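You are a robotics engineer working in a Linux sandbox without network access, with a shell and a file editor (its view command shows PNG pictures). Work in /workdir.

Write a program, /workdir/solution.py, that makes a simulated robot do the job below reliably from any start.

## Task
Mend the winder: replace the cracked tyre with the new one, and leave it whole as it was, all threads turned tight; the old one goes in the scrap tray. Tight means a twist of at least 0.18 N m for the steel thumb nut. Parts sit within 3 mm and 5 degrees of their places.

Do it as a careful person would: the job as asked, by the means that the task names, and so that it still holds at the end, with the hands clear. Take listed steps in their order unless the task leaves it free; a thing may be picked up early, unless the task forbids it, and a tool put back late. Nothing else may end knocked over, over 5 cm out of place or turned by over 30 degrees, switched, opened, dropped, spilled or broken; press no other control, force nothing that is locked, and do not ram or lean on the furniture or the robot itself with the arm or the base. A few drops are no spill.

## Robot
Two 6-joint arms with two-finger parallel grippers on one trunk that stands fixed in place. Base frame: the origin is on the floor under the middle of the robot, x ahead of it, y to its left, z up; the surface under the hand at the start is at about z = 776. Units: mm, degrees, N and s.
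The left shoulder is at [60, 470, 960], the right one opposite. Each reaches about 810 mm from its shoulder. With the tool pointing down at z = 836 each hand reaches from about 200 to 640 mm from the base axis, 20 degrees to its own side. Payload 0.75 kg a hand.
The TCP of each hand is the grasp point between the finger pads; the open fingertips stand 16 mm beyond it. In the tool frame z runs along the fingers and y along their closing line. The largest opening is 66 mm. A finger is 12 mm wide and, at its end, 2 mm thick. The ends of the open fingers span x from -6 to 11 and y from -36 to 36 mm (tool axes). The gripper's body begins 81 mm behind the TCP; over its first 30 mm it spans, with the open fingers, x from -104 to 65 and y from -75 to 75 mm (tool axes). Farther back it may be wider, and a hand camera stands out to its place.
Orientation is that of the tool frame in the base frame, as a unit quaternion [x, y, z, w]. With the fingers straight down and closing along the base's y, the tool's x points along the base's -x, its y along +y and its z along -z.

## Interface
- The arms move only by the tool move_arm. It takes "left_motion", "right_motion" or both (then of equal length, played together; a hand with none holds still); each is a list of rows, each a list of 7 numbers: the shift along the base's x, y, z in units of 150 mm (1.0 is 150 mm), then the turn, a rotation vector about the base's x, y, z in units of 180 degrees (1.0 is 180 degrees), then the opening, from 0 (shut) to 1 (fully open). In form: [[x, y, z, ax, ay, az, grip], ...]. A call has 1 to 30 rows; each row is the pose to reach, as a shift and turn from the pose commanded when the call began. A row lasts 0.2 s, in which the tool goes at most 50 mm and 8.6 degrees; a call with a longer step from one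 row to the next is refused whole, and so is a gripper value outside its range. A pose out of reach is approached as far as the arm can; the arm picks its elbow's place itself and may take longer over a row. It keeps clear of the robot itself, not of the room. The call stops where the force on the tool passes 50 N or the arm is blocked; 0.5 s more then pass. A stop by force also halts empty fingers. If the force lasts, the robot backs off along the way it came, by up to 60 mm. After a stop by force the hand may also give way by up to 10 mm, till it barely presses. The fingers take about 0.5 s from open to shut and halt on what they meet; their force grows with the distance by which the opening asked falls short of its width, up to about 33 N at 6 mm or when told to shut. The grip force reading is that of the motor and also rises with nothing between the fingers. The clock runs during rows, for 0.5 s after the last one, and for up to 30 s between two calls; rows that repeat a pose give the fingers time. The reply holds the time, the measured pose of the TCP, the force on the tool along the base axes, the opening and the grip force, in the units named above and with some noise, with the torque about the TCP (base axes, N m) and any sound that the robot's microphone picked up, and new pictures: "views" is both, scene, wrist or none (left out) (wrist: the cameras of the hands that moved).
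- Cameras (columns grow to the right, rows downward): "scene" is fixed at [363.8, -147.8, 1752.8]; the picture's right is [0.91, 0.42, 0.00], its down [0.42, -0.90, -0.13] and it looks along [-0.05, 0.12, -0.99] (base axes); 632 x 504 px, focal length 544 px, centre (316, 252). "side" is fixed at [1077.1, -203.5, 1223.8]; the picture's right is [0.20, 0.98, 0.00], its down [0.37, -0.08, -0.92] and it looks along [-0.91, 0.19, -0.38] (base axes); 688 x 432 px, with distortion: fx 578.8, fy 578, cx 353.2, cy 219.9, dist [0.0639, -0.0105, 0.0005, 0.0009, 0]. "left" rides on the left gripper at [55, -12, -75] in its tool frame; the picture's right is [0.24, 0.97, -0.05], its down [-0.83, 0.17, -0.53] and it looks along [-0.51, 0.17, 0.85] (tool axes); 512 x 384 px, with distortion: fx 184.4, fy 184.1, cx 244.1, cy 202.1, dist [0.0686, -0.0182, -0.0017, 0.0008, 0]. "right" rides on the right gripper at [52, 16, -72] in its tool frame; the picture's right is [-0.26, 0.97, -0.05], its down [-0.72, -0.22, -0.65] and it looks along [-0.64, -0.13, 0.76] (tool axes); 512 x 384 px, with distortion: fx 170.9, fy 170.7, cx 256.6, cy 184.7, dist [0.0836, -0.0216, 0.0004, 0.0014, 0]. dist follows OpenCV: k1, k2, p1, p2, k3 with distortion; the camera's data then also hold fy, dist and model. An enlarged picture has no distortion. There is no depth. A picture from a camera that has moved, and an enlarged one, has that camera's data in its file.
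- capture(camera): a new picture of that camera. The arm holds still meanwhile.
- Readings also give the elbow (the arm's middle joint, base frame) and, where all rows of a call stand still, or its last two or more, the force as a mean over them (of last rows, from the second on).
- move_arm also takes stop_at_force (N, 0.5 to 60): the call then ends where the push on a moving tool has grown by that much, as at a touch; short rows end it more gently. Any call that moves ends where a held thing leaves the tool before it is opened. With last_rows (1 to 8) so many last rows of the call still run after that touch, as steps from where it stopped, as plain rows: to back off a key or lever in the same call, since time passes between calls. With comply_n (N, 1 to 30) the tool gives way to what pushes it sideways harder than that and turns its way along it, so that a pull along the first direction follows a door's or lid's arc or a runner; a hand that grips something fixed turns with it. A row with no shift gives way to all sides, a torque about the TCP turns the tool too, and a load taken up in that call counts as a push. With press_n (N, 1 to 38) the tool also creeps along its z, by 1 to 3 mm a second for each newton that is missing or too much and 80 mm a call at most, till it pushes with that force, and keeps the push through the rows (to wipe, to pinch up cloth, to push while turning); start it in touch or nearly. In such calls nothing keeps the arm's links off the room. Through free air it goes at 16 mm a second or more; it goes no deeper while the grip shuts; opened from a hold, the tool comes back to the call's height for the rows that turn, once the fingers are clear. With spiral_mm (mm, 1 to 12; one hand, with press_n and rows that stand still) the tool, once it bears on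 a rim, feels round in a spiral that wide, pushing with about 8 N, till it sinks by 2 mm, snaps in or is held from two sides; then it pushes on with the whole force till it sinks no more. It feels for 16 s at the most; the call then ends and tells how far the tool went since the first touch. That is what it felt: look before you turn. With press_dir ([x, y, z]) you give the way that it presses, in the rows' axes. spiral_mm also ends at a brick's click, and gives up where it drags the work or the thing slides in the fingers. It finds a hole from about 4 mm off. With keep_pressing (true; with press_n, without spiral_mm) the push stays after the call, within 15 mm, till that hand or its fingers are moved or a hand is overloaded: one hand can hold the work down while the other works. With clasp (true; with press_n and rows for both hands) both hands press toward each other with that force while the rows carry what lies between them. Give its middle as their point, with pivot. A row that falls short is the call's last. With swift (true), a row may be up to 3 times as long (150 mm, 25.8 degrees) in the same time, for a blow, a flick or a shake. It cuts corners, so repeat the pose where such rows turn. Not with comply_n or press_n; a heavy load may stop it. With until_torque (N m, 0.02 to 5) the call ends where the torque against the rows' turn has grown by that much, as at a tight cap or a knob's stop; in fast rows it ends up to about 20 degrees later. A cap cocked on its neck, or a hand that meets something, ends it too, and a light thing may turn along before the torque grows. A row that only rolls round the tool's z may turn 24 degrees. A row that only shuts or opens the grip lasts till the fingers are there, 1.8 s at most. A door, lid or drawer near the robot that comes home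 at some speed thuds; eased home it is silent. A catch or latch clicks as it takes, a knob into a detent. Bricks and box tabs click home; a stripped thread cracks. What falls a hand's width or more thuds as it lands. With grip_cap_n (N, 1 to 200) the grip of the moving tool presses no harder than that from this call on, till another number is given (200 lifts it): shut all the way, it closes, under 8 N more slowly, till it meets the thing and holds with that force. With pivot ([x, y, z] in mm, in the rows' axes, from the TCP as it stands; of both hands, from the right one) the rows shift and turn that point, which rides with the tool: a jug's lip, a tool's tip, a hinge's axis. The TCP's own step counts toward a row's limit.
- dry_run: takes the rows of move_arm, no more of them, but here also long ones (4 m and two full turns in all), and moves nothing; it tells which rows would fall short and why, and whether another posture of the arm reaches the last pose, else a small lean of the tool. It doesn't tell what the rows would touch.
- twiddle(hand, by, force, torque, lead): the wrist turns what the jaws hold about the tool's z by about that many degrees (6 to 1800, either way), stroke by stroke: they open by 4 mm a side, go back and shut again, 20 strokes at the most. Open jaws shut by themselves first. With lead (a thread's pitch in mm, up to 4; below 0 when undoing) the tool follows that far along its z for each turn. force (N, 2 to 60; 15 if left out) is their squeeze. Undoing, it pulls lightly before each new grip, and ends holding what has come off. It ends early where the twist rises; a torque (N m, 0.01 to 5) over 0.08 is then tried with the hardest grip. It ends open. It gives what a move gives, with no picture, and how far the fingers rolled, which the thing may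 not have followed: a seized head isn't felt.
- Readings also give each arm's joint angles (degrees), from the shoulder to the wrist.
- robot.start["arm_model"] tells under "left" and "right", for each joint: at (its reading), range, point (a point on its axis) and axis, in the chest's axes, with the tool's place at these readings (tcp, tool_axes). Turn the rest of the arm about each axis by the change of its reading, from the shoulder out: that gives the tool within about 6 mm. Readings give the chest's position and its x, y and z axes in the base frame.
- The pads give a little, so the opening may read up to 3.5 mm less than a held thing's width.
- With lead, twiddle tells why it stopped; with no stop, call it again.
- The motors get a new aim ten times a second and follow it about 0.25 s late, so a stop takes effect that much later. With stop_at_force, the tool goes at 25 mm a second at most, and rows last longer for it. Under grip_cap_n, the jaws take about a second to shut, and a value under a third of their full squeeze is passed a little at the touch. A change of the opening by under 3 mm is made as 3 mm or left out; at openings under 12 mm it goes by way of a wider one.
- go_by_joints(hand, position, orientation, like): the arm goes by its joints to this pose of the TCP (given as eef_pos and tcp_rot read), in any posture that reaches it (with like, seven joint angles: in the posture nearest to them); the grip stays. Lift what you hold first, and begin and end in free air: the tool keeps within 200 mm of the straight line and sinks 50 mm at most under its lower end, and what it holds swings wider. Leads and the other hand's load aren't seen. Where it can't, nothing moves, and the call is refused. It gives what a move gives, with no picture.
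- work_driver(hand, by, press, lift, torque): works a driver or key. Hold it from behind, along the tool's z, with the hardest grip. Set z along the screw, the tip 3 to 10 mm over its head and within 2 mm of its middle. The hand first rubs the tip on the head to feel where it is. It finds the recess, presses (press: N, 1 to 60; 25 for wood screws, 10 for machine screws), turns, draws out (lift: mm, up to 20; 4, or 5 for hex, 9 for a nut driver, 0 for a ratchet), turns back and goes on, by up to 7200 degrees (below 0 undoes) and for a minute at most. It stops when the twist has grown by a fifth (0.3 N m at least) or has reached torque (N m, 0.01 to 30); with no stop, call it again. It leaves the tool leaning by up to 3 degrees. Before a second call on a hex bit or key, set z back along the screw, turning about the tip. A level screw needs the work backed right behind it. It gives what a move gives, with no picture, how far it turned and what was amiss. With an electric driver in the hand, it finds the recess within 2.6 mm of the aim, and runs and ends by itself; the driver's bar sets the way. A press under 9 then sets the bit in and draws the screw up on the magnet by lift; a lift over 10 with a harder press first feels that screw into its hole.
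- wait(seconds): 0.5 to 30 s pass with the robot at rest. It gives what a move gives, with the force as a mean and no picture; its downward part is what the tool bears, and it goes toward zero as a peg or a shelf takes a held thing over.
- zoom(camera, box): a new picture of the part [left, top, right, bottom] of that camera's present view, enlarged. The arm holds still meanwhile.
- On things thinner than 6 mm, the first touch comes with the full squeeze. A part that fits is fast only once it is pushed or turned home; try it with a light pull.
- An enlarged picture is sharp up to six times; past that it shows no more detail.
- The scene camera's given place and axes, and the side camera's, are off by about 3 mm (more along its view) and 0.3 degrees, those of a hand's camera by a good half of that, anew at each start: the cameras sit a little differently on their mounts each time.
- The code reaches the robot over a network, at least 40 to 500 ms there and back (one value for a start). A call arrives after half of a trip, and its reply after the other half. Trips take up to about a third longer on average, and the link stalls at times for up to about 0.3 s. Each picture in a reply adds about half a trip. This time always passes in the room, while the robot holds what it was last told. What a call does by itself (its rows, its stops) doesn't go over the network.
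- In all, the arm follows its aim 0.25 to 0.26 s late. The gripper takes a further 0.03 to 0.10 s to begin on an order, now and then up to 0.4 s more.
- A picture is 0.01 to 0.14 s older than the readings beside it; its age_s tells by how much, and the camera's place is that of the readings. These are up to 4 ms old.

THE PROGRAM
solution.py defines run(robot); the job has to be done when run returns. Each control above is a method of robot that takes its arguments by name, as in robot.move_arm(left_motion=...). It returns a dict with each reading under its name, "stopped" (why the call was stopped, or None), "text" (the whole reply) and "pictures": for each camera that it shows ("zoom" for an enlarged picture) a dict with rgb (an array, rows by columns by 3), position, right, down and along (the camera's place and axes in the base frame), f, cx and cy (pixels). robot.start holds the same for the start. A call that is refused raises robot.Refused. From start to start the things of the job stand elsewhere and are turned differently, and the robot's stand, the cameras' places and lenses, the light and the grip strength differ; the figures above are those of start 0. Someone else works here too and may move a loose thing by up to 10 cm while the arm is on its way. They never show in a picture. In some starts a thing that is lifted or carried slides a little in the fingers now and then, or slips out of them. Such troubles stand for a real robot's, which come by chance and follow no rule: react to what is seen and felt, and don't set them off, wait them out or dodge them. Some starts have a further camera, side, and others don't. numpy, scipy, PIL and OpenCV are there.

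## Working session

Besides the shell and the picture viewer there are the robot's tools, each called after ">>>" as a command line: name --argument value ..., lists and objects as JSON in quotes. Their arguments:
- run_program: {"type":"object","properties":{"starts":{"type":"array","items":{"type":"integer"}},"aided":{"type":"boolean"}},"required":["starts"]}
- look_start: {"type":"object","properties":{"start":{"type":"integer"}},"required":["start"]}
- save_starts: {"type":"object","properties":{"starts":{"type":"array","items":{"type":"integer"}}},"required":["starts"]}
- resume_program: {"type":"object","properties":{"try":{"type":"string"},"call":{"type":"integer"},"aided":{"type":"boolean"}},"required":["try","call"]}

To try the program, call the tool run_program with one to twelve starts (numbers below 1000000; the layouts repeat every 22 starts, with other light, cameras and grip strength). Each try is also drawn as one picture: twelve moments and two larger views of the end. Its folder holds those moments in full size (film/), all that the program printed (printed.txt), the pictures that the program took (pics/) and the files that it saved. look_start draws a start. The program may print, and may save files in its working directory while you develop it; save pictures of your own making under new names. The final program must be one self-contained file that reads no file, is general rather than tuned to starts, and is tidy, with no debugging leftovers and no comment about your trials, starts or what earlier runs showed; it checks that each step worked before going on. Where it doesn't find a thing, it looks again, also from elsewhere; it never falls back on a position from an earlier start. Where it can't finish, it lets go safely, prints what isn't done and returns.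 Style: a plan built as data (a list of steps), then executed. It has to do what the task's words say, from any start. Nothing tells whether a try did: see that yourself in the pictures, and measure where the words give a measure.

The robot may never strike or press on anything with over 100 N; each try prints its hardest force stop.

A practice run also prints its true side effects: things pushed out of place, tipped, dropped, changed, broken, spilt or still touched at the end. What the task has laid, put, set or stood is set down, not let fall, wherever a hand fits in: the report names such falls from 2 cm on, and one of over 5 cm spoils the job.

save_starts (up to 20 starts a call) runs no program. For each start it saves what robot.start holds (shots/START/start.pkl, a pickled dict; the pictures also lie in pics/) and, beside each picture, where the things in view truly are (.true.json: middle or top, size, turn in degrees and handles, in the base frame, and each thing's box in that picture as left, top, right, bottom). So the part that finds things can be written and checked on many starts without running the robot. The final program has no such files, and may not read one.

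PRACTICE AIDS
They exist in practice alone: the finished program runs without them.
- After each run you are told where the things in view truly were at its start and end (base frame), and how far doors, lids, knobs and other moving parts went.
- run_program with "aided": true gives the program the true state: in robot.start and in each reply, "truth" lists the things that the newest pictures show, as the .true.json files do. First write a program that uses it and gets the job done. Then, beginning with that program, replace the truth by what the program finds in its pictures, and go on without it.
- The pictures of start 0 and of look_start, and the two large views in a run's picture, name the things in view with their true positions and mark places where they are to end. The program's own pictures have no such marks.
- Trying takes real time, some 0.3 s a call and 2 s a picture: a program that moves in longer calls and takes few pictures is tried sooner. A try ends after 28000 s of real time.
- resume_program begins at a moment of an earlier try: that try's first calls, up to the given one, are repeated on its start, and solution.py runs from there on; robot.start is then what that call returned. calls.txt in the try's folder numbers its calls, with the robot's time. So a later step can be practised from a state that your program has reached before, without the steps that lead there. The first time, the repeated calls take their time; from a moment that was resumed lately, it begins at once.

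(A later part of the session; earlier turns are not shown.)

```bash
cd /workdir; cat > show.py <<'E'
import pickle,json,numpy as np
s=pickle.load(open('shots/0/start.pkl','rb'))
for k,v in s.items():
    if k=='pictures':
        for c,p in v.items(): print(c,{a:(b if a!='rgb' else b.shape) for a,b in p.items()})
    else: print(k,':',v)
for i in range(40):
    t=json.load(open(f'shots/{i}/pics/000_scene.true.json'))
    s=pickle.load(open(f'shots/{i}/start.pkl','rb'))
    print(i,list(s['pictures']),s['pictures']['scene']['position'],s['pictures']['scene']['f'],s['left_eef_pos'],s['right_eef_pos'])
    for h in t['things']: print('    ',h['name'],h.get('centre',h.get('top')),h['size'],h['yaw'],h.get('tilt'),h.get('foot_top_z'))
E
python3 show.py
```

```text
stopped : None
text : clock: 0.0
left_eef_pos: [335.9, 112.6, 1031.8]
left_tcp_rot: [0.0, 1.0, 0.005, -0.004]
left_ft_force: [0.1, -1.4, 0.5]
left_torque: [0.02, -0.03, 0.01]
left_grip_width: 66.0
left_finger_force: 0.1
left_joint angles: [52.3, 19.1, 0.0, 69.5, 0.0, 92.2, 52.3]
left_elbow: [153.9, 348.1, 1224.1]
right_eef_pos: [303.3, -183.0, 1094.2]
right_tcp_rot: [-0.001, 1.0, -0.003, -0.003]
right_ft_force: [0.3, -0.2, 0.2]
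right_torque: [0.03, 0.0, 0.02]
right_grip_width: 66.0
right_finger_force: 0.0
right_joint angles: [49.7, 4.1, 0.0, 78.5, 0.1, 98.1, 49.6]
right_elbow: [112.1, -407.9, 1254.8]
chest position: [-0.2, -0.0, 960.0]
chest axes: [[1.0, 0.0002, 0.0], [-0.0002, 1.0, 0.0], [0.0, 0.0, 1.0]]
clock : 0.0
left_eef_pos : [335.9, 112.6, 1031.8]
left_tcp_rot : [0.0, 1.0, 0.005, -0.004]
left_ft_force : [0.1, -1.4, 0.5]
left_torque : [0.02, -0.03, 0.01]
left_grip_width : 66.0
left_finger_force : 0.1
left_joint angles : [52.3, 19.1, 0.0, 69.5, 0.0, 92.2, 52.3]
left_elbow : [153.9, 348.1, 1224.1]
right_eef_pos : [303.3, -183.0, 1094.2]
right_tcp_rot : [-0.001, 1.0, -0.003, -0.003]
right_ft_force : [0.3, -0.2, 0.2]
right_torque : [0.03, 0.0, 0.02]
right_grip_width : 66.0
right_finger_force : 0.0
right_joint angles : [49.7, 4.1, 0.0, 78.5, 0.1, 98.1, 49.6]
right_elbow : [112.1, -407.9, 1254.8]
chest position : [-0.2, -0.0, 960.0]
chest axes : [[1.0, 0.0002, 0.0], [-0.0002, 1.0, 0.0], [0.0, 0.0, 1.0]]
scene {'position': array([ 363.8, -147.8, 1752.8]), 'right': array([0.9069, 0.4213, 0.    ]), 'down': array([ 0.4179, -0.8996, -0.1268]), 'along': array([-0.0534,  0.115 , -0.9919]), 'f': 544.1, 'cx': 316.0, 'cy': 252.0, 'age_s': 0.087, 'rgb': (504, 632, 3)}
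right {'position': array([ 252.1, -167.6, 1166. ]), 'right': array([0.2547, 0.9663, 0.038 ]), 'down': array([ 0.7296, -0.2178,  0.6482]), 'along': array([ 0.6347, -0.1373, -0.7605]), 'f': 170.9, 'cx': 256.6, 'cy': 184.7, 'fy': 170.7, 'dist': array([ 0.0836, -0.0216,  0.0004,  0.0014,  0.    ]), 'model': 'radial', 'age_s': 0.037, 'rgb': (384, 512, 3)}
left {'position': array([ 280.6,   99.2, 1108. ]), 'right': array([-0.2356,  0.9698,  0.0622]), 'down': array([0.8336, 0.1687, 0.526 ]), 'along': array([ 0.4996,  0.1757, -0.8483]), 'f': 184.4, 'cx': 244.1, 'cy': 202.1, 'fy': 184.1, 'dist': array([ 0.0686, -0.0182, -0.0017,  0.0008,  0.    ]), 'model': 'radial', 'age_s': 0.047, 'rgb': (384, 512, 3)}
side {'position': array([1077.1, -203.5, 1223.8]), 'right': array([0.2018, 0.9794, 0.    ]), 'down': array([ 0.3736, -0.077 , -0.9244]), 'along': array([-0.9054,  0.1866, -0.3815]), 'f': 578.8, 'cx': 353.2, 'cy': 219.9, 'fy': 578.0, 'dist': array([ 0.0639, -0.0105,  0.0005,  0.0009,  0.    ]), 'model': 'radial', 'age_s': 0.038, 'rgb': (432, 688, 3)}
arm_model : {'left': {'at': [52.31, 19.06, 0.01, 69.53, 0.03, 92.18, 52.25], 'range': [[-175.0, 175.0], [-104.0, 70.0], [0.0, 0.0], [2.0, 178.0], [-175.0, 175.0], [-105.0, 126.0], [-175.0, 175.0]], 'point': [[60.0, 470.0, -48.1], [60.0, 470.0, 0.0], [60.0, 470.0, 0.0], [154.3, 347.9, 264.1], [276.6, 189.7, 269.0], [337.7, 110.6, 271.5], [336.8, 111.7, 166.8]], 'axis': [[0.0, 0.0, -1.0], [0.7913, 0.6114, 0.0], [0.0, 0.0, 0.0], [0.7913, 0.6114, 0.0], [-0.6112, 0.7911, -0.0246], [0.7913, 0.6114, -0.0006], [0.0087, -0.0103, 0.9999]], 'slides': [False, False, False, False, False, False, False], 'tcp': [336.0, 112.7, 71.8], 'tool_axes': [[-1.0, 0.0002, 0.0079], [0.0003, 0.9999, 0.0103], [-0.0079, 0.0103, -0.9999]]}, 'right': {'at': [49.69,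 4.09, 0.01, 78.48, 0.07, 98.07, 49.6], 'range': [[-175.0, 175.0], [-104.0, 70.0], [0.0, 0.0], [2.0, 178.0], [-175.0, 175.0], [-105.0, 126.0], [-175.0, 175.0]], 'point': [[60.0, -470.0, -48.0], [60.0, -470.0, 0.0], [60.0, -470.0, 0.0], [112.3, -408.4, 295.0], [240.6, -257.2, 320.8], [304.7, -181.5, 333.8], [303.9, -182.4, 229.0]], 'axis': [[0.0, 0.0, 1.0], [-0.7625, 0.6469, 0.0], [0.0, 0.0, 0.0], [-0.7625, 0.6469, 0.0], [0.6415, 0.7561, 0.1292], [-0.7626, 0.6468, 0.0012], [-0.0083, -0.0078, -0.9999]], 'slides': [False, False, False, False, False, False, False], 'tcp': [303.2, -183.1, 134.0], 'tool_axes': [[-1.0, -0.0008, 0.0075], [-0.0009, 1.0, -0.0078], [-0.0075, -0.0078, -0.9999]]}}
0 ['scene', 'right', 'left', 'side'] [ 363.8 -147.8 1752.8] 544.1 [335.9, 112.6, 1031.8] [303.3, -183.0, 1094.2]
     table bobbin winder [397.0, -50.0, 808.0] [182.0, 96.0, 65.0] -40.0 0 [776.0, 841.0]
     new tyre [471.0, -271.0, 789.0] [46.0, 46.0, 11.0] 9.0 0 [783.0, 794.0]
     brass clamp disc [406.0, -57.0, 829.0] [36.0, 36.0, 9.0] -40.0 0 [824.0, 833.0]
     steel thumb nut [406.0, -57.0, 840.0] [25.0, 25.0, 13.0] -40.0 0 [833.0, 846.0]
     cracked tyre [406.0, -57.0, 819.0] [46.0, 46.0, 11.0] -40.0 0 [814.0, 824.0]
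     scrap [472.0, 136.0, 780.0] [129.0, 108.0] 100.0 None None
     scrap tray [472.0, 136.0, 787.0] [136.0, 114.0, 23.0] 100.0 0 [775.0, 799.0]
     spare tyre board [467.0, -257.0, 779.0] [114.0, 99.0, 8.0] 72.0 0 [775.0, 783.0]
1 ['scene', 'right', 'left', 'side'] [ 606.3  295.8 2012.4] 692.4 [268.4, 110.3, 1074.7] [337.2, -108.8, 1046.2]
     table bobbin winder [403.0, 29.0, 807.0] [177.0, 93.0, 63.0] -141.0 0 [775.0, 839.0]
     new tyre [431.0, -165.0, 788.0] [45.0, 45.0, 10.0] 9.0 0 [783.0, 793.0]
     brass clamp disc [394.0, 22.0, 827.0] [35.0, 35.0, 8.0] -141.0 0 [823.0, 831.0]
     steel thumb nut [394.0, 22.0, 838.0] [24.0, 24.0, 13.0] -141.0 0 [831.0, 844.0]
     cracked tyre [394.0, 22.0, 818.0] [45.0, 45.0, 10.0] -141.0 0 [813.0, 823.0]
     scrap [496.0, 206.0, 779.0] [121.0, 106.0] 114.0 None None
     spare tyre board [457.0, -169.0, 779.0] [111.0, 99.0, 8.0] 43.0 0 [775.0, 783.0]
     scrap tray [496.0, 206.0, 786.0] [127.0, 112.0, 22.0] 114.0 0 [776.0, 797.0]
2 ['scene', 'right', 'left', 'side'] [ 541.1  175.4 1707.6] 621.4 [266.5, 114.8, 1084.6] [322.7, -145.8, 1034.9]
     table bobbin winder [461.0, -22.0, 812.0] [184.0, 97.0, 66.0] -104.0 0 [779.0, 845.0]
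     new tyre [469.0, -190.0, 792.0] [47.0, 47.0, 11.0] -176.0 0 [787.0, 797.0]
     brass clamp disc [458.0, -33.0, 832.0] [37.0, 37.0, 9.0] -104.0 0 [828.0, 837.0]
     steel thumb nut [458.0, -33.0, 844.0] [25.0, 25.0, 14.0] -104.0 0 [837.0, 850.0]
     cracked tyre [458.0, -33.0, 823.0] [47.0, 47.0, 11.0] -104.0 0 [818.0, 828.0]
     scrap [521.0, 194.0, 783.0] [126.0, 109.0] -106.0 None None
     spare tyre board [472.0, -250.0, 783.0] [116.0, 94.0, 8.0] -119.0 0 [779.0, 787.0]
     scrap tray [521.0, 194.0, 791.0] [132.0, 115.0, 24.0] -106.0 0 [779.0, 802.0]
3 ['scene', 'right', 'left', 'side'] [  49.2  -63.  1720.9] 632.0 [314.0, 164.4, 1085.1] [327.9, -132.7, 1042.7]
     table bobbin winder [433.0, 37.0, 804.0] [190.0, 100.0, 68.0] -68.0 0 [770.0, 838.0]
     new tyre [376.0, 261.0, 784.0] [48.0, 48.0, 11.0] 53.0 0 [778.0, 789.0]
     brass clamp disc [437.0, 26.0, 826.0] [38.0, 38.0, 9.0] -68.0 0 [821.0, 830.0]
     steel thumb nut [437.0, 26.0, 837.0] [26.0, 26.0, 14.0] -68.0 0 [830.0, 844.0]
     cracked tyre [437.0, 26.0, 816.0] [48.0, 48.0, 11.0] -68.0 0 [810.0, 821.0]
     scrap [354.0, -227.0, 774.0] [134.0, 109.0] -90.0 None None
     scrap tray [354.0, -227.0, 781.0] [140.0, 116.0, 21.0] -90.0 0 [770.0, 791.0]
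     spare tyre board [399.0, 244.0, 774.0] [114.0, 98.0, 8.0] -108.0 0 [770.0, 778.0]
     steel washer [670.0, -61.0, 773.0] [59.0, 59.0, 4.0] 121.0 0 [771.0, 775.0]
4 ['scene', 'right', 'left', 'side'] [ 257.1 -182.  1793.8] 638.4 [285.9, 50.4, 1060.1] [409.5, -363.0, 1028.9]
     table bobbin winder [410.0, -122.0, 811.0] [188.0, 99.0, 67.0] -99.0 0 [777.0, 844.0]
     new tyre [396.0, 79.0, 790.0] [48.0, 48.0, 11.0] 133.0 0 [785.0, 796.0]
     brass clamp disc [408.0, -134.0, 832.0] [38.0, 38.0, 9.0] -99.0 0 [827.0, 836.0]
     steel thumb nut [408.0, -134.0, 843.0] [26.0, 26.0, 14.0] -99.0 0 [836.0, 850.0]
     cracked tyre [408.0, -134.0, 822.0] [48.0, 48.0, 11.0] -99.0 0 [817.0, 828.0]
     scrap [387.0, -368.0, 781.0] [121.0, 112.0] -63.0 None None
     scrap tray [387.0, -368.0, 787.0] [127.0, 118.0, 20.0] -63.0 0 [777.0, 797.0]
     spare tyre board [386.0, 115.0, 781.0] [119.0, 93.0, 8.0] -94.0 0 [777.0, 785.0]
     steel ruler [617.0, -520.0, 777.0] [309.0, 19.0, 1.0] 128.0 0 [777.0, 778.0]
     steel washer [724.0, -347.0, 779.0] [61.0, 61.0, 4.0] 51.0 0 [777.0, 781.0]
     steel washer [702.0, -181.0, 779.0] [61.0, 61.0, 4.0] 121.0 0 [777.0, 781.0]
     pen cap [753.0, -509.0, 783.0] [13.0, 11.0, 63.0] -59.0 89 [775.0, 791.0]
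5 ['scene', 'right', 'left', 'side'] [ 517.8 -231.5 1737.1] 602.2 [326.4, 138.3, 1030.1] [374.2, -186.8, 1016.9]
     table bobbin winder [408.0, -9.0, 808.0] [181.0, 95.0, 65.0] -82.0 0 [776.0, 841.0]
     new tyre [495.0, 213.0, 789.0] [46.0, 46.0, 10.0] 35.0 0 [784.0, 794.0]
     brass clamp disc [410.0, -21.0, 829.0] [36.0, 36.0, 9.0] -82.0 0 [824.0, 833.0]
     steel thumb nut [410.0, -21.0, 840.0] [25.0, 25.0, 13.0] -82.0 0 [833.0, 846.0]
     cracked tyre [410.0, -21.0, 819.0] [46.0, 46.0, 10.0] -82.0 0 [814.0, 825.0]
     scrap [447.0, -215.0, 780.0] [117.0, 102.0] -118.0 None None
     scrap tray [447.0, -215.0, 787.0] [123.0, 108.0, 23.0] -118.0 0 [776.0, 799.0]
     spare tyre board [528.0, 197.0, 780.0] [114.0, 98.0, 8.0] -90.0 0 [776.0, 784.0]
     steel ruler [629.0, -428.0, 776.0] [293.0, 18.0, 1.0] 120.0 0 [776.0, 777.0]
6 ['scene', 'right', 'left', 'side'] [ 339.3  107.2 1758.8] 677.0 [287.2, 42.4, 1042.0] [341.2, -241.9, 1071.9]
     table bobbin winder [347.0, -80.0, 804.0] [185.0, 98.0, 66.0] -91.0 0 [771.0, 837.0]
     new tyre [360.0, 152.0, 781.0] [47.0, 47.0, 11.0] 38.0 14 [769.0, 794.0]
     brass clamp disc [347.0, -92.0, 825.0] [37.0, 37.0, 9.0] -91.0 0 [820.0, 829.0]
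     steel thumb nut [347.0, -92.0, 836.0] [25.0, 25.0, 14.0] -91.0 0 [829.0, 843.0]
     cracked tyre [347.0, -92.0, 815.0] [47.0, 47.0, 11.0] -91.0 0 [810.0, 820.0]
     scrap [360.0, -283.0, 775.0] [123.0, 107.0] -63.0 None None
     scrap tray [360.0, -283.0, 781.0] [129.0, 113.0, 21.0] -63.0 0 [771.0, 792.0]
     spare tyre board [413.0, 105.0, 775.0] [118.0, 94.0, 8.0] -79.0 0 [771.0, 778.0]
     steel washer [661.0, -163.0, 773.0] [59.0, 59.0, 4.0] 120.0 0 [771.0, 775.0]
7 ['scene', 'right', 'left', 'side'] [ 421.6 -115.6 1770.1] 610.5 [312.6, 167.6, 1103.6] [274.3, -95.2, 1079.5]
     table bobbin winder [403.0, 89.0, 822.0] [184.0, 97.0, 66.0] -103.0 0 [789.0, 855.0]
     new tyre [483.0, 266.0, 795.0] [47.0, 47.0, 11.0] 27.0 0 [789.0, 800.0]
     brass clamp disc [400.0, 77.0, 843.0] [37.0, 37.0, 9.0] -103.0 0 [839.0, 848.0]
     steel thumb nut [400.0, 77.0, 854.0] [25.0, 25.0, 14.0] -103.0 0 [847.0, 861.0]
     cracked tyre [400.0, 77.0, 833.0] [47.0, 47.0, 11.0] -103.0 0 [828.0, 839.0]
     scrap [462.0, -168.0, 794.0] [130.0, 109.0] -88.0 None None
     scrap tray [462.0, -168.0, 801.0] [136.0, 115.0, 23.0] -88.0 0 [789.0, 812.0]
     spare tyre board [419.0, 320.0, 793.0] [113.0, 96.0, 8.0] -122.0 0 [789.0, 797.0]
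8 ['scene', 'right', 'left', 'side'] [ 638.4  122.1 1672.6] 650.4 [342.5, 90.0, 995.3] [307.1, -176.2, 1094.7]
     table bobbin winder [418.0, -55.0, 808.0] [177.0, 93.0, 63.0] -93.0 0 [776.0, 840.0]
     new tyre [450.0, -251.0, 789.0] [45.0, 45.0, 10.0] 27.0 0 [784.0, 794.0]
     brass clamp disc [418.0, -66.0, 828.0] [35.0, 35.0, 8.0] -93.0 0 [824.0, 832.0]
     steel thumb nut [418.0, -66.0, 838.0] [24.0, 24.0, 13.0] -93.0 0 [832.0, 845.0]
     cracked tyre [418.0, -66.0, 818.0] [45.0, 45.0, 10.0] -93.0 0 [813.0, 824.0]
     scrap [449.0, 199.0, 780.0] [129.0, 102.0] 12.0 None None
     scrap tray [449.0, 199.0, 787.0] [135.0, 107.0, 22.0] 12.0 0 [776.0, 798.0]
     spare tyre board [488.0, -239.0, 780.0] [111.0, 100.0, 8.0] -88.0 0 [776.0, 784.0]
9 ['scene', 'right', 'left', 'side'] [ 617.8 -172.7 1748.7] 635.7 [272.5, 100.5, 1069.1] [312.3, -167.4, 1104.7]
     table bobbin winder [425.0, -26.0, 823.0] [184.0, 97.0, 66.0] -88.0 0 [790.0, 856.0]
     new tyre [550.0, 206.0, 795.0] [46.0, 46.0, 11.0] -166.0 0 [790.0, 800.0]
     brass clamp disc [426.0, -38.0, 843.0] [37.0, 37.0, 9.0] -88.0 0 [839.0, 848.0]
     steel thumb nut [426.0, -38.0, 854.0] [25.0, 25.0, 14.0] -88.0 0 [848.0, 861.0]
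     cracked tyre [426.0, -38.0, 834.0] [46.0, 46.0, 11.0] -88.0 0 [828.0, 839.0]
     scrap [418.0, -258.0, 794.0] [128.0, 107.0] -112.0 None None
     scrap tray [418.0, -258.0, 800.0] [135.0, 113.0, 21.0] -112.0 0 [790.0, 811.0]
     spare tyre board [473.0, 222.0, 794.0] [113.0, 95.0, 7.0] 103.0 180 [790.0, 797.0]
10 ['scene', 'right', 'left', 'side'] [ 505.3  109.6 1742.7] 692.4 [378.2, 178.9, 998.5] [331.7, -123.9, 998.6]
     table bobbin winder [349.0, 26.0, 810.0] [176.0, 93.0, 63.0] -90.0 0 [779.0, 842.0]
     new tyre [458.0, -172.0, 792.0] [45.0, 45.0, 10.0] 70.0 0 [787.0, 797.0]
     brass clamp disc [349.0, 15.0, 830.0] [35.0, 35.0, 8.0] -90.0 0 [826.0, 834.0]
     steel thumb nut [349.0, 15.0, 841.0] [24.0, 24.0, 13.0] -90.0 0 [834.0, 847.0]
     cracked tyre [349.0, 15.0, 821.0] [45.0, 45.0, 10.0] -90.0 0 [816.0, 826.0]
     scrap [389.0, 234.0, 783.0] [127.0, 104.0] 72.0 None None
     scrap tray [389.0, 234.0, 790.0] [133.0, 110.0, 22.0] 72.0 0 [779.0, 801.0]
     spare tyre board [430.0, -194.0, 783.0] [112.0, 95.0, 8.0] -93.0 0 [779.0, 787.0]
     steel ruler [627.0, -361.0, 779.0] [292.0, 18.0, 1.0] 129.0 0 [779.0, 780.0]
     steel washer [703.0, -20.0, 781.0] [62.0, 62.0, 4.0] 122.0 0 [779.0, 783.0]
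11 ['scene', 'right', 'left', 'side'] [ 462.1   62.4 1765.5] 656.9 [353.2, 28.1, 1009.0] [324.5, -318.6, 1064.8]
     table bobbin winder [405.0, -138.0, 823.0] [187.0, 99.0, 67.0] -99.0 0 [790.0, 857.0]
     new tyre [461.0, 95.0, 802.0] [47.0, 47.0, 11.0] -138.0 0 [797.0, 808.0]
     brass clamp disc [403.0, -150.0, 844.0] [37.0, 37.0, 9.0] -99.0 0 [840.0, 849.0]
     steel thumb nut [403.0, -150.0, 856.0] [26.0, 26.0, 14.0] -99.0 0 [849.0, 862.0]
     cracked tyre [403.0, -150.0, 834.0] [47.0, 47.0, 11.0] -99.0 0 [829.0, 840.0]
     scrap [403.0, -350.0, 793.0] [121.0, 99.0] -79.0 None None
     spare tyre board [493.0, 65.0, 793.0] [118.0, 96.0, 7.0] -80.0 0 [790.0, 797.0]
     scrap tray [403.0, -350.0, 800.0] [126.0, 105.0, 21.0] -79.0 0 [790.0, 811.0]
     steel ruler [602.0, -525.0, 790.0] [297.0, 18.0, 1.0] 126.0 0 [790.0, 790.0]
12 ['scene', 'right', 'left', 'side'] [ 556.9  -15.3 1670. ] 692.4 [267.4, 112.5, 1088.8] [277.3, -84.4, 1080.3]
     table bobbin winder [418.0, 9.0, 813.0] [187.0, 99.0, 67.0] -83.0 0 [780.0, 847.0]
     new tyre [403.0, -160.0, 793.0] [47.0, 47.0, 11.0] 69.0 0 [787.0, 798.0]
     brass clamp disc [419.0, -3.0, 835.0] [37.0, 37.0, 9.0] -83.0 0 [830.0, 839.0]
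     steel thumb nut [419.0, -3.0, 846.0] [26.0, 26.0, 14.0] -83.0 0 [839.0, 853.0]
     cracked tyre [419.0, -3.0, 825.0] [47.0, 47.0, 11.0] -83.0 0 [819.0, 830.0]
     scrap [448.0, 184.0, 784.0] [116.0, 97.0] -84.0 None None
     spare tyre board [428.0, -194.0, 784.0] [114.0, 92.0, 7.0] -93.0 0 [780.0, 787.0]
     scrap tray [448.0, 184.0, 790.0] [122.0, 103.0, 21.0] -84.0 0 [780.0, 801.0]
13 ['scene', 'right', 'left', 'side'] [ 440.5   13.9 1785.8] 585.9 [373.1, 189.5, 1008.4] [328.5, -132.9, 1055.9]
< truncated lines 173-256 >
...tyre board [508.0, 235.0, 778.0] [112.0, 93.0, 8.0] -120.0 0 [774.0, 782.0]
22 ['scene', 'right', 'left', 'side'] [ 580.9 -197.6 1706.6] 621.1 [278.4, 83.2, 1059.8] [311.0, -169.7, 1088.1]
     table bobbin winder [397.0, -50.0, 808.0] [182.0, 96.0, 65.0] -40.0 0 [776.0, 841.0]
     new tyre [471.0, -271.0, 789.0] [46.0, 46.0, 11.0] 9.0 0 [783.0, 794.0]
     brass clamp disc [406.0, -57.0, 829.0] [36.0, 36.0, 9.0] -40.0 0 [824.0, 833.0]
     steel thumb nut [406.0, -57.0, 840.0] [25.0, 25.0, 13.0] -40.0 0 [833.0, 846.0]
     cracked tyre [406.0, -57.0, 819.0] [46.0, 46.0, 11.0] -40.0 0 [814.0, 824.0]
     scrap [472.0, 136.0, 780.0] [129.0, 108.0] 100.0 None None
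     scrap tray [472.0, 136.0, 787.0] [136.0, 114.0, 23.0] 100.0 0 [775.0, 799.0]
     spare tyre board [467.0, -257.0, 779.0] [114.0, 99.0, 8.0] 72.0 0 [775.0, 783.0]
23 ['scene', 'right', 'left', 'side'] [ 602.3   74.5 1678.2] 617.5 [331.0, 125.8, 995.7] [330.6, -127.6, 995.5]
     table bobbin winder [403.0, 29.0, 807.0] [177.0, 93.0, 63.0] -141.0 0 [775.0, 839.0]
     new tyre [431.0, -165.0, 788.0] [45.0, 45.0, 10.0] 9.0 0 [783.0, 793.0]
     brass clamp disc [394.0, 22.0, 827.0] [35.0, 35.0, 8.0] -141.0 0 [823.0, 831.0]
     steel thumb nut [394.0, 22.0, 838.0] [24.0, 24.0, 13.0] -141.0 0 [831.0, 844.0]
     cracked tyre [394.0, 22.0, 818.0] [45.0, 45.0, 10.0] -141.0 0 [813.0, 823.0]
     scrap [496.0, 206.0, 779.0] [121.0, 106.0] 114.0 None None
     spare tyre board [457.0, -169.0, 779.0] [111.0, 99.0, 8.0] 43.0 0 [775.0, 783.0]
     scrap tray [496.0, 206.0, 786.0] [127.0, 112.0, 22.0] 114.0 0 [776.0, 797.0]
24 ['scene', 'right', 'left', 'side'] [ 617.7   67.6 1700.7] 685.2 [338.3, 105.1, 1027.5] [367.3, -200.1, 1044.7]
     table bobbin winder [461.0, -22.0, 812.0] [184.0, 97.0, 66.0] -104.0 0 [779.0, 845.0]
     new tyre [469.0, -190.0, 792.0] [47.0, 47.0, 11.0] -176.0 0 [787.0, 797.0]
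     brass clamp disc [458.0, -33.0, 832.0] [37.0, 37.0, 9.0] -104.0 0 [828.0, 837.0]
     steel thumb nut [458.0, -33.0, 844.0] [25.0, 25.0, 14.0] -104.0 0 [837.0, 850.0]
     cracked tyre [458.0, -33.0, 823.0] [47.0, 47.0, 11.0] -104.0 0 [818.0, 828.0]
     scrap [521.0, 194.0, 783.0] [126.0, 109.0] -106.0 None None
     spare tyre board [472.0, -250.0, 783.0] [116.0, 94.0, 8.0] -119.0 0 [779.0, 787.0]
     scrap tray [521.0, 194.0, 791.0] [132.0, 115.0, 24.0] -106.0 0 [779.0, 802.0]
     steel ruler [657.0, -423.0, 779.0] [287.0, 18.0, 1.0] 121.0 0 [779.0, 780.0]
25 ['scene', 'right', 'left', 'side'] [ 433.2  262.1 1711.2] 539.6 [317.4, 157.6, 1054.0] [268.1, -109.8, 1072.8]
     table bobbin winder [433.0, 37.0, 804.0] [190.0, 100.0, 68.0] -68.0 0 [770.0, 838.0]
     new tyre [376.0, 261.0, 784.0] [48.0, 48.0, 11.0] 53.0 0 [778.0, 789.0]
     brass clamp disc [437.0, 26.0, 826.0] [38.0, 38.0, 9.0] -68.0 0 [821.0, 830.0]
     steel thumb nut [437.0, 26.0, 837.0] [26.0, 26.0, 14.0] -68.0 0 [830.0, 844.0]
     cracked tyre [437.0, 26.0, 816.0] [48.0, 48.0, 11.0] -68.0 0 [810.0, 821.0]
     scrap [354.0, -227.0, 774.0] [134.0, 109.0] -90.0 None None
     spare tyre board [399.0, 244.0, 774.0] [114.0, 98.0, 8.0] -108.0 0 [770.0, 778.0]
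     scrap tray [354.0, -227.0, 781.0] [140.0, 116.0, 21.0] -90.0 0 [770.0, 791.0]
26 ['scene', 'right', 'left', 'side'] [ 564.   -45.6 1751.2] 667.8 [354.3, 0.5, 995.7] [322.0, -268.4, 1126.3]
     table bobbin winder [410.0, -122.0, 811.0] [188.0, 99.0, 67.0] -99.0 0 [777.0, 844.0]
     new tyre [396.0, 79.0, 790.0] [48.0, 48.0, 11.0] 133.0 0 [785.0, 796.0]
     brass clamp disc [408.0, -134.0, 832.0] [38.0, 38.0, 9.0] -99.0 0 [827.0, 836.0]
     steel thumb nut [408.0, -134.0, 843.0] [26.0, 26.0, 14.0] -99.0 0 [836.0, 850.0]
     cracked tyre [408.0, -134.0, 822.0] [48.0, 48.0, 11.0] -99.0 0 [817.0, 828.0]
     scrap [387.0, -368.0, 781.0] [121.0, 112.0] -63.0 None None
     spare tyre board [386.0, 114.0, 781.0] [119.0, 93.0, 8.0] -94.0 0 [777.0, 785.0]
     scrap tray [387.0, -368.0, 787.0] [127.0, 118.0, 20.0] -63.0 0 [777.0, 797.0]
     steel washer [702.0, -181.0, 779.0] [61.0, 61.0, 4.0] 121.0 0 [777.0, 781.0]
27 ['scene', 'right', 'left', 'side'] [ 477.5  190.9 1752.3] 601.0 [326.4, 138.5, 997.2] [371.2, -192.6, 1022.6]
     table bobbin winder [408.0, -9.0, 808.0] [181.0, 95.0, 65.0] -82.0 0 [776.0, 841.0]
     new tyre [495.0, 213.0, 789.0] [46.0, 46.0, 10.0] 35.0 0 [784.0, 794.0]
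     brass clamp disc [410.0, -21.0, 829.0] [36.0, 36.0, 9.0] -82.0 0 [824.0, 833.0]
     steel thumb nut [410.0, -21.0, 840.0] [25.0, 25.0, 13.0] -82.0 0 [833.0, 846.0]
     cracked tyre [410.0, -21.0, 819.0] [46.0, 46.0, 10.0] -82.0 0 [814.0, 825.0]
     scrap [447.0, -215.0, 780.0] [117.0, 102.0] -118.0 None None
     scrap tray [447.0, -215.0, 787.0] [123.0, 108.0, 23.0] -118.0 0 [776.0, 799.0]
     spare tyre board [528.0, 197.0, 780.0] [114.0, 98.0, 8.0] -90.0 0 [776.0, 784.0]
     steel ruler [629.0, -428.0, 776.0] [293.0, 18.0, 1.0] 120.0 0 [776.0, 777.0]
28 ['scene', 'right', 'left', 'side'] [ -28.3  -57.9 1726.9] 692.4 [352.7, 30.9, 990.0] [296.1, -194.1, 1094.5]
     table bobbin winder [347.0, -80.0, 804.0] [185.0, 98.0, 66.0] -91.0 0 [771.0, 837.0]
     new tyre [360.0, 152.0, 781.0] [47.0, 47.0, 11.0] 38.0 14 [769.0, 794.0]
     brass clamp disc [346.0, -92.0, 825.0] [37.0, 37.0, 9.0] -91.0 0 [820.0, 829.0]
     steel thumb nut [346.0, -92.0, 836.0] [25.0, 25.0, 14.0] -91.0 0 [829.0, 843.0]
     cracked tyre [346.0, -92.0, 815.0] [47.0, 47.0, 11.0] -91.0 0 [810.0, 820.0]
     scrap [360.0, -283.0, 775.0] [123.0, 107.0] -63.0 None None
     spare tyre board [413.0, 104.0, 775.0] [118.0, 94.0, 8.0] -79.0 0 [771.0, 778.0]
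     scrap tray [360.0, -283.0, 781.0] [129.0, 113.0, 21.0] -63.0 0 [771.0, 792.0]
     steel washer [660.0, -163.0, 773.0] [59.0, 59.0, 4.0] 120.0 0 [771.0, 775.0]
29 ['scene', 'right', 'left', 'side'] [ 587.7  -98.1 1737.9] 586.6 [362.0, 210.2, 1058.7] [345.8, -76.0, 1009.5]
     table bobbin winder [403.0, 89.0, 822.0] [184.0, 97.0, 66.0] -103.0 0 [789.0, 855.0]
     new tyre [483.0, 266.0, 795.0] [47.0, 47.0, 11.0] 27.0 0 [789.0, 800.0]
     brass clamp disc [400.0, 78.0, 843.0] [37.0, 37.0, 9.0] -103.0 0 [839.0, 848.0]
     steel thumb nut [400.0, 78.0, 854.0] [25.0, 25.0, 14.0] -103.0 0 [847.0, 861.0]
     cracked tyre [400.0, 78.0, 833.0] [47.0, 47.0, 11.0] -103.0 0 [828.0, 839.0]
     scrap [462.0, -168.0, 794.0] [130.0, 109.0] -88.0 None None
     scrap tray [462.0, -168.0, 801.0] [136.0, 115.0, 23.0] -88.0 0 [789.0, 812.0]
     spare tyre board [419.0, 320.0, 793.0] [113.0, 96.0, 8.0] -122.0 0 [789.0, 797.0]
     steel ruler [668.0, -313.0, 790.0] [293.0, 18.0, 1.0] 130.0 0 [789.0, 790.0]
30 ['scene', 'right', 'left', 'side'] [ 642.7  -79.7 1682.8] 692.4 [280.2, 76.6, 1055.9] [310.3, -170.6, 1109.5]
     table bobbin winder [418.0, -55.0, 808.0] [177.0, 93.0, 63.0] -93.0 0 [776.0, 840.0]
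     new tyre [450.0, -251.0, 789.0] [45.0, 45.0, 10.0] 27.0 0 [784.0, 794.0]
     brass clamp disc [418.0, -66.0, 828.0] [35.0, 35.0, 8.0] -93.0 0 [824.0, 832.0]
     steel thumb nut [418.0, -66.0, 838.0] [24.0, 24.0, 13.0] -93.0 0 [832.0, 845.0]
     cracked tyre [418.0, -66.0, 819.0] [45.0, 45.0, 10.0] -93.0 0 [813.0, 824.0]
     scrap [449.0, 199.0, 780.0] [129.0, 102.0] 12.0 None None
     scrap tray [449.0, 199.0, 787.0] [135.0, 107.0, 22.0] 12.0 0 [776.0, 798.0]
     spare tyre board [488.0, -239.0, 780.0] [111.0, 100.0, 8.0] -88.0 0 [776.0, 784.0]
31 ['scene', 'right', 'left', 'side'] [ 390.1 -168.9 2144.3] 692.4 [276.7, 88.5, 1062.6] [323.9, -143.4, 1037.0]
     table bobbin winder [425.0, -26.0, 823.0] [184.0, 97.0, 66.0] -88.0 0 [790.0, 856.0]
     new tyre [549.0, 206.0, 795.0] [46.0, 46.0, 11.0] -166.0 0 [790.0, 800.0]
     brass clamp disc [426.0, -38.0, 843.0] [37.0, 37.0, 9.0] -88.0 0 [839.0, 848.0]
     steel thumb nut [426.0, -38.0, 854.0] [25.0, 25.0, 14.0] -88.0 0 [848.0, 861.0]
     cracked tyre [426.0, -38.0, 834.0] [46.0, 46.0, 11.0] -88.0 0 [828.0, 839.0]
     scrap [418.0, -258.0, 794.0] [128.0, 107.0] -112.0 None None
     scrap tray [418.0, -258.0, 800.0] [135.0, 113.0, 21.0] -112.0 0 [790.0, 811.0]
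     spare tyre board [473.0, 222.0, 794.0] [113.0, 95.0, 7.0] 103.0 180 [790.0, 797.0]
32 ['scene', 'right', 'left', 'side'] [ 556.1   97.1 2092.3] 692.4 [317.8, 157.3, 1069.9] [266.9, -113.9, 1079.8]
     table bobbin winder [349.0, 26.0, 810.0] [176.0, 93.0, 63.0] -90.0 0 [779.0, 842.0]
     new tyre [458.0, -172.0, 792.0] [45.0, 45.0, 10.0] 70.0 0 [787.0, 797.0]
     brass clamp disc [349.0, 15.0, 830.0] [35.0, 35.0, 8.0] -90.0 0 [826.0, 834.0]
     steel thumb nut [349.0, 15.0, 841.0] [24.0, 24.0, 13.0] -90.0 0 [834.0, 847.0]
     cracked tyre [349.0, 15.0, 821.0] [45.0, 45.0, 10.0] -90.0 0 [816.0, 826.0]
     scrap [389.0, 234.0, 783.0] [127.0, 104.0] 72.0 None None
     scrap tray [389.0, 234.0, 790.0] [133.0, 110.0, 22.0] 72.0 0 [779.0, 801.0]
     spare tyre board [430.0, -194.0, 783.0] [112.0, 95.0, 8.0] -93.0 0 [779.0, 787.0]
33 ['scene', 'right', 'left', 'side'] [ 259.7 -361.3 1758. ] 666.3 [351.8, 40.8, 1009.0] [395.9, -426.7, 1126.1]
     table bobbin winder [405.0, -138.0, 823.0] [187.0, 99.0, 67.0] -99.0 0 [790.0, 857.0]
     new tyre [461.0, 94.0, 802.0] [47.0, 47.0, 11.0] -138.0 0 [797.0, 808.0]
     brass clamp disc [403.0, -150.0, 844.0] [37.0, 37.0, 9.0] -99.0 0 [840.0, 849.0]
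     steel thumb nut [403.0, -150.0, 856.0] [26.0, 26.0, 14.0] -99.0 0 [849.0, 862.0]
     cracked tyre [403.0, -150.0, 834.0] [47.0, 47.0, 11.0] -99.0 0 [829.0, 840.0]
     scrap [403.0, -350.0, 793.0] [121.0, 99.0] -80.0 None None
     spare tyre board [493.0, 65.0, 793.0] [118.0, 96.0, 7.0] -81.0 0 [790.0, 797.0]
     scrap tray [403.0, -350.0, 800.0] [126.0, 105.0, 21.0] -80.0 0 [790.0, 811.0]
     steel ruler [602.0, -525.0, 790.0] [297.0, 18.0, 1.0] 126.0 0 [790.0, 790.0]
34 ['scene', 'right', 'left', 'side'] [ 477.2   94.1 1688.8] 661.2 [320.0, 151.9, 1048.5] [374.2, -185.2, 1000.9]
     table bobbin winder [418.0, 9.0, 813.0] [187.0, 99.0, 67.0] -83.0 0 [780.0, 847.0]
     new tyre [403.0, -160.0, 793.0] [47.0, 47.0, 11.0] 69.0 0 [787.0, 798.0]
     brass clamp disc [419.0, -3.0, 835.0] [37.0, 37.0, 9.0] -83.0 0 [830.0, 839.0]
     steel thumb nut [419.0, -3.0, 846.0] [26.0, 26.0, 14.0] -83.0 0 [839.0, 853.0]
     cracked tyre [419.0, -3.0, 825.0] [47.0, 47.0, 11.0] -83.0 0 [819.0, 830.0]
     scrap [448.0, 184.0, 784.0] [116.0, 97.0] -84.0 None None
     spare tyre board [428.0, -194.0, 784.0] [114.0, 92.0, 7.0] -93.0 0 [780.0, 787.0]
     scrap tray [448.0, 184.0, 790.0] [122.0, 103.0, 21.0] -84.0 0 [780.0, 801.0]
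     steel ruler [662.0, -407.0, 780.0] [299.0, 18.0, 1.0] 130.0 0 [780.0, 781.0]
     steel washer [738.0, -66.0, 782.0] [59.0, 59.0, 4.0] 122.0 0 [780.0, 784.0]
     steel washer [764.0, -231.0, 782.0] [59.0, 59.0, 4.0] 52.0 0 [780.0, 784.0]
35 ['scene', 'right', 'left', 'side'] [ 560.2 -276.9 1718.6] 641.6 [335.5, 114.4, 1033.1] [309.9, -171.3, 1068.4]
     table bobbin winder [422.0, -1.0, 821.0] [184.0, 97.0, 66.0] -104.0 0 [788.0, 854.0]
     new tyre [577.0, 179.0, 800.0] [47.0, 47.0, 11.0] 111.0 0 [795.0, 806.0]
     brass clamp disc [419.0, -12.0, 841.0] [37.0, 37.0, 9.0] -104.0 0 [837.0, 846.0]
     steel thumb nut [419.0, -12.0, 852.0] [25.0, 25.0, 14.0] -104.0 0 [846.0, 859.0]
     cracked tyre [419.0, -12.0, 832.0] [47.0, 47.0, 11.0] -104.0 0 [826.0, 837.0]
     scrap [453.0, -226.0, 791.0] [125.0, 99.0] -101.0 None None
     scrap tray [453.0, -226.0, 798.0] [131.0, 105.0, 21.0] -101.0 0 [788.0, 809.0]
     spare tyre board [575.0, 142.0, 791.0] [112.0, 97.0, 7.0] -103.0 0 [788.0, 795.0]
36 ['scene', 'right', 'left', 'side'] [ 179.4 -189.  1726.9] 692.4 [342.6, 89.8, 1021.0] [418.4, -267.9, 1025.2]
     table bobbin winder [476.0, -51.0, 811.0] [176.0, 93.0, 63.0] -88.0 0 [779.0, 842.0]
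     new tyre [382.0, 61.0, 792.0] [45.0, 45.0, 10.0] -47.0 0 [787.0, 797.0]
     brass clamp disc [477.0, -62.0, 831.0] [35.0, 35.0, 8.0] -88.0 0 [826.0, 835.0]
     steel thumb nut [477.0, -62.0, 841.0] [24.0, 24.0, 13.0] -88.0 0 [835.0, 848.0]
     cracked tyre [477.0, -62.0, 821.0] [45.0, 45.0, 10.0] -88.0 0 [816.0, 826.0]
     scrap [394.0, -299.0, 783.0] [121.0, 110.0] -67.0 None None
     scrap tray [394.0, -299.0, 790.0] [127.0, 117.0, 21.0] -67.0 0 [779.0, 800.0]
     spare tyre board [377.0, 104.0, 783.0] [115.0, 94.0, 8.0] -63.0 0 [779.0, 787.0]
     steel ruler [606.0, -479.0, 780.0] [323.0, 20.0, 1.0] 128.0 0 [779.0, 780.0]
     steel washer [713.0, -305.0, 781.0] [56.0, 56.0, 4.0] 51.0 0 [779.0, 783.0]
     steel washer [691.0, -139.0, 781.0] [56.0, 56.0, 4.0] 121.0 0 [779.0, 783.0]
     pen cap [741.0, -468.0, 785.0] [14.0, 11.0, 65.0] -59.0 89 [777.0, 793.0]
37 ['scene', 'right', 'left', 'side'] [ 632.2  133.  1672.7] 688.3 [312.4, 167.5, 1071.2] [341.0, -92.7, 1025.9]
     table bobbin winder [476.0, 76.0, 804.0] [177.0, 93.0, 63.0] -85.0 0 [772.0, 836.0]
     new tyre [582.0, 181.0, 785.0] [45.0, 45.0, 10.0] 131.0 0 [780.0, 790.0]
     brass clamp disc [477.0, 64.0, 824.0] [35.0, 35.0, 8.0] -85.0 0 [820.0, 828.0]
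     steel thumb nut [477.0, 64.0, 835.0] [24.0, 24.0, 13.0] -85.0 0 [828.0, 841.0]
     cracked tyre [477.0, 64.0, 815.0] [45.0, 45.0, 10.0] -85.0 0 [810.0, 820.0]
     scrap [461.0, -124.0, 776.0] [122.0, 110.0] -104.0 None None
     scrap tray [461.0, -124.0, 784.0] [128.0, 117.0, 23.0] -104.0 0 [772.0, 795.0]
     spare tyre board [609.0, 232.0, 776.0] [118.0, 92.0, 8.0] -87.0 0 [772.0, 780.0]
38 ['scene', 'right', 'left', 'side'] [ 492.8  146.5 1758.2] 577.3 [328.0, 134.6, 1029.2] [278.8, -79.5, 1053.7]
     table bobbin winder [432.0, 23.0, 815.0] [187.0, 98.0, 67.0] -105.0 0 [782.0, 849.0]
     new tyre [481.0, -206.0, 795.0] [47.0, 47.0, 11.0] -80.0 0 [789.0, 800.0]
     brass clamp disc [429.0, 11.0, 836.0] [37.0, 37.0, 9.0] -105.0 0 [832.0, 841.0]
     steel thumb nut [429.0, 11.0, 848.0] [26.0, 26.0, 14.0] -105.0 0 [841.0, 855.0]
     cracked tyre [429.0, 11.0, 827.0] [47.0, 47.0, 11.0] -105.0 0 [821.0, 832.0]
     scrap [507.0, 247.0, 786.0] [122.0, 112.0] 95.0 None None
     scrap tray [507.0, 247.0, 792.0] [128.0, 118.0, 20.0] 95.0 0 [782.0, 802.0]
     spare tyre board [480.0, -217.0, 786.0] [117.0, 93.0, 7.0] 96.0 0 [782.0, 789.0]
39 ['scene', 'right', 'left', 'side'] [ 635.1  138.7 1715.6] 620.2 [334.8, 114.6, 993.6] [262.1, -123.9, 1069.6]
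     table bobbin winder [416.0, -3.0, 805.0] [179.0, 94.0, 64.0] -84.0 0 [773.0, 837.0]
     new tyre [546.0, -243.0, 786.0] [45.0, 45.0, 10.0] 105.0 0 [781.0, 791.0]
     brass clamp disc [418.0, -14.0, 825.0] [36.0, 36.0, 8.0] -84.0 0 [821.0, 829.0]
     steel thumb nut [418.0, -14.0, 836.0] [25.0, 25.0, 13.0] -84.0 0 [829.0, 843.0]
     cracked tyre [418.0, -14.0, 816.0] [45.0, 45.0, 10.0] -84.0 0 [811.0, 821.0]
     scrap [461.0, 234.0, 777.0] [132.0, 105.0] -71.0 None None
     scrap tray [461.0, 234.0, 785.0] [138.0, 111.0, 23.0] -71.0 0 [773.0, 796.0]
     spare tyre board [545.0, -242.0, 777.0] [112.0, 95.0, 8.0] -68.0 0 [773.0, 781.0]
```

```bash
cd /workdir; cat > show.py <<'E'
import pickle,json,numpy as np,cv2
for i in range(13,22):
    t=json.load(open(f'shots/{i}/pics/000_scene.true.json'))
    d={h['name']:h for h in t['things']}
    print(i,*[(n[:6],[int(x) for x in d[n]['centre']],d[n].get('tilt')) for n in ['steel thumb nut','new tyre','scrap tray','spare tyre board'] if n in d])
print([i for i in range(40) if 'side' not in pickle.load(open(f'shots/{i}/start.pkl','rb'))['pictures']])
ims=[]
for i in range(1,13):
    s=pickle.load(open(f'shots/{i}/start.pkl','rb'))
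    im=s['pictures']['scene']['rgb'];print(im.shape,s['pictures']['left']['rgb'].shape,s['pictures']['left']['f'],s['pictures']['right']['f'],end=';')
    ims.append(cv2.resize(im,(500,400)))
cv2.imwrite('m.png',np.vstack([np.hstack(ims[j*4:j*4+4]) for j in range(3)])[:,:,::-1])
E
python3 show.py
```

```text
13 ('steel ', [419, -12, 852], 0) ('new ty', [577, 179, 800], 0) ('scrap ', [453, -225, 798], 0) ('spare ', [575, 142, 791], 0)
14 ('steel ', [477, -62, 841], 0) ('new ty', [382, 61, 792], 0) ('scrap ', [394, -299, 790], 0) ('spare ', [377, 104, 783], 0)
15 ('steel ', [477, 64, 835], 0) ('new ty', [582, 181, 785], 0) ('scrap ', [461, -124, 784], 0) ('spare ', [609, 232, 776], 0)
16 ('steel ', [429, 11, 848], 0) ('new ty', [481, -206, 795], 0) ('scrap ', [507, 247, 792], 0) ('spare ', [480, -217, 786], 0)
17 ('steel ', [418, -14, 836], 0) ('new ty', [546, -243, 786], 0) ('scrap ', [461, 234, 785], 0) ('spare ', [545, -242, 777], 0)
18 ('steel ', [440, 34, 849], 0) ('new ty', [402, 277, 796], 0) ('scrap ', [396, -143, 794], 0) ('spare ', [396, 276, 787], 0)
19 ('steel ', [412, -31, 838], 0) ('new ty', [397, -257, 785], 0) ('scrap ', [396, 204, 782], 0) ('spare ', [411, -205, 775], 0)
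20 ('steel ', [454, -81, 851], 0) ('new ty', [532, 179, 799], 0) ('scrap ', [501, -266, 797], 0) ('spare ', [510, 140, 790], 0)
21 ('steel ', [432, 50, 837], 0) ('new ty', [523, 223, 787], 0) ('scrap ', [526, -179, 785], 0) ('spare ', [508, 235, 778], 0)
[]
(504, 632, 3) (384, 512, 3) 189.1 176.4;(504, 632, 3) (384, 512, 3) 160.7 190.2;(504, 632, 3) (384, 512, 3) 187.1 217.4;(504, 632, 3) (384, 512, 3) 190.0 192.9;(504, 632, 3) (384, 512, 3) 174.6 192.0;(504, 632, 3) (384, 512, 3) 218.9 166.6;(504, 632, 3) (384, 512, 3) 197.5 191.6;(504, 632, 3) (384, 512, 3) 163.8 203.0;(504, 632, 3) (384, 512, 3) 157.5 192.4;(504, 632, 3) (384, 512, 3) 187.1 181.8;(504, 632, 3) (384, 512, 3) 196.8 171.7;(504, 632, 3) (384, 512, 3) 172.0 171.9;
```

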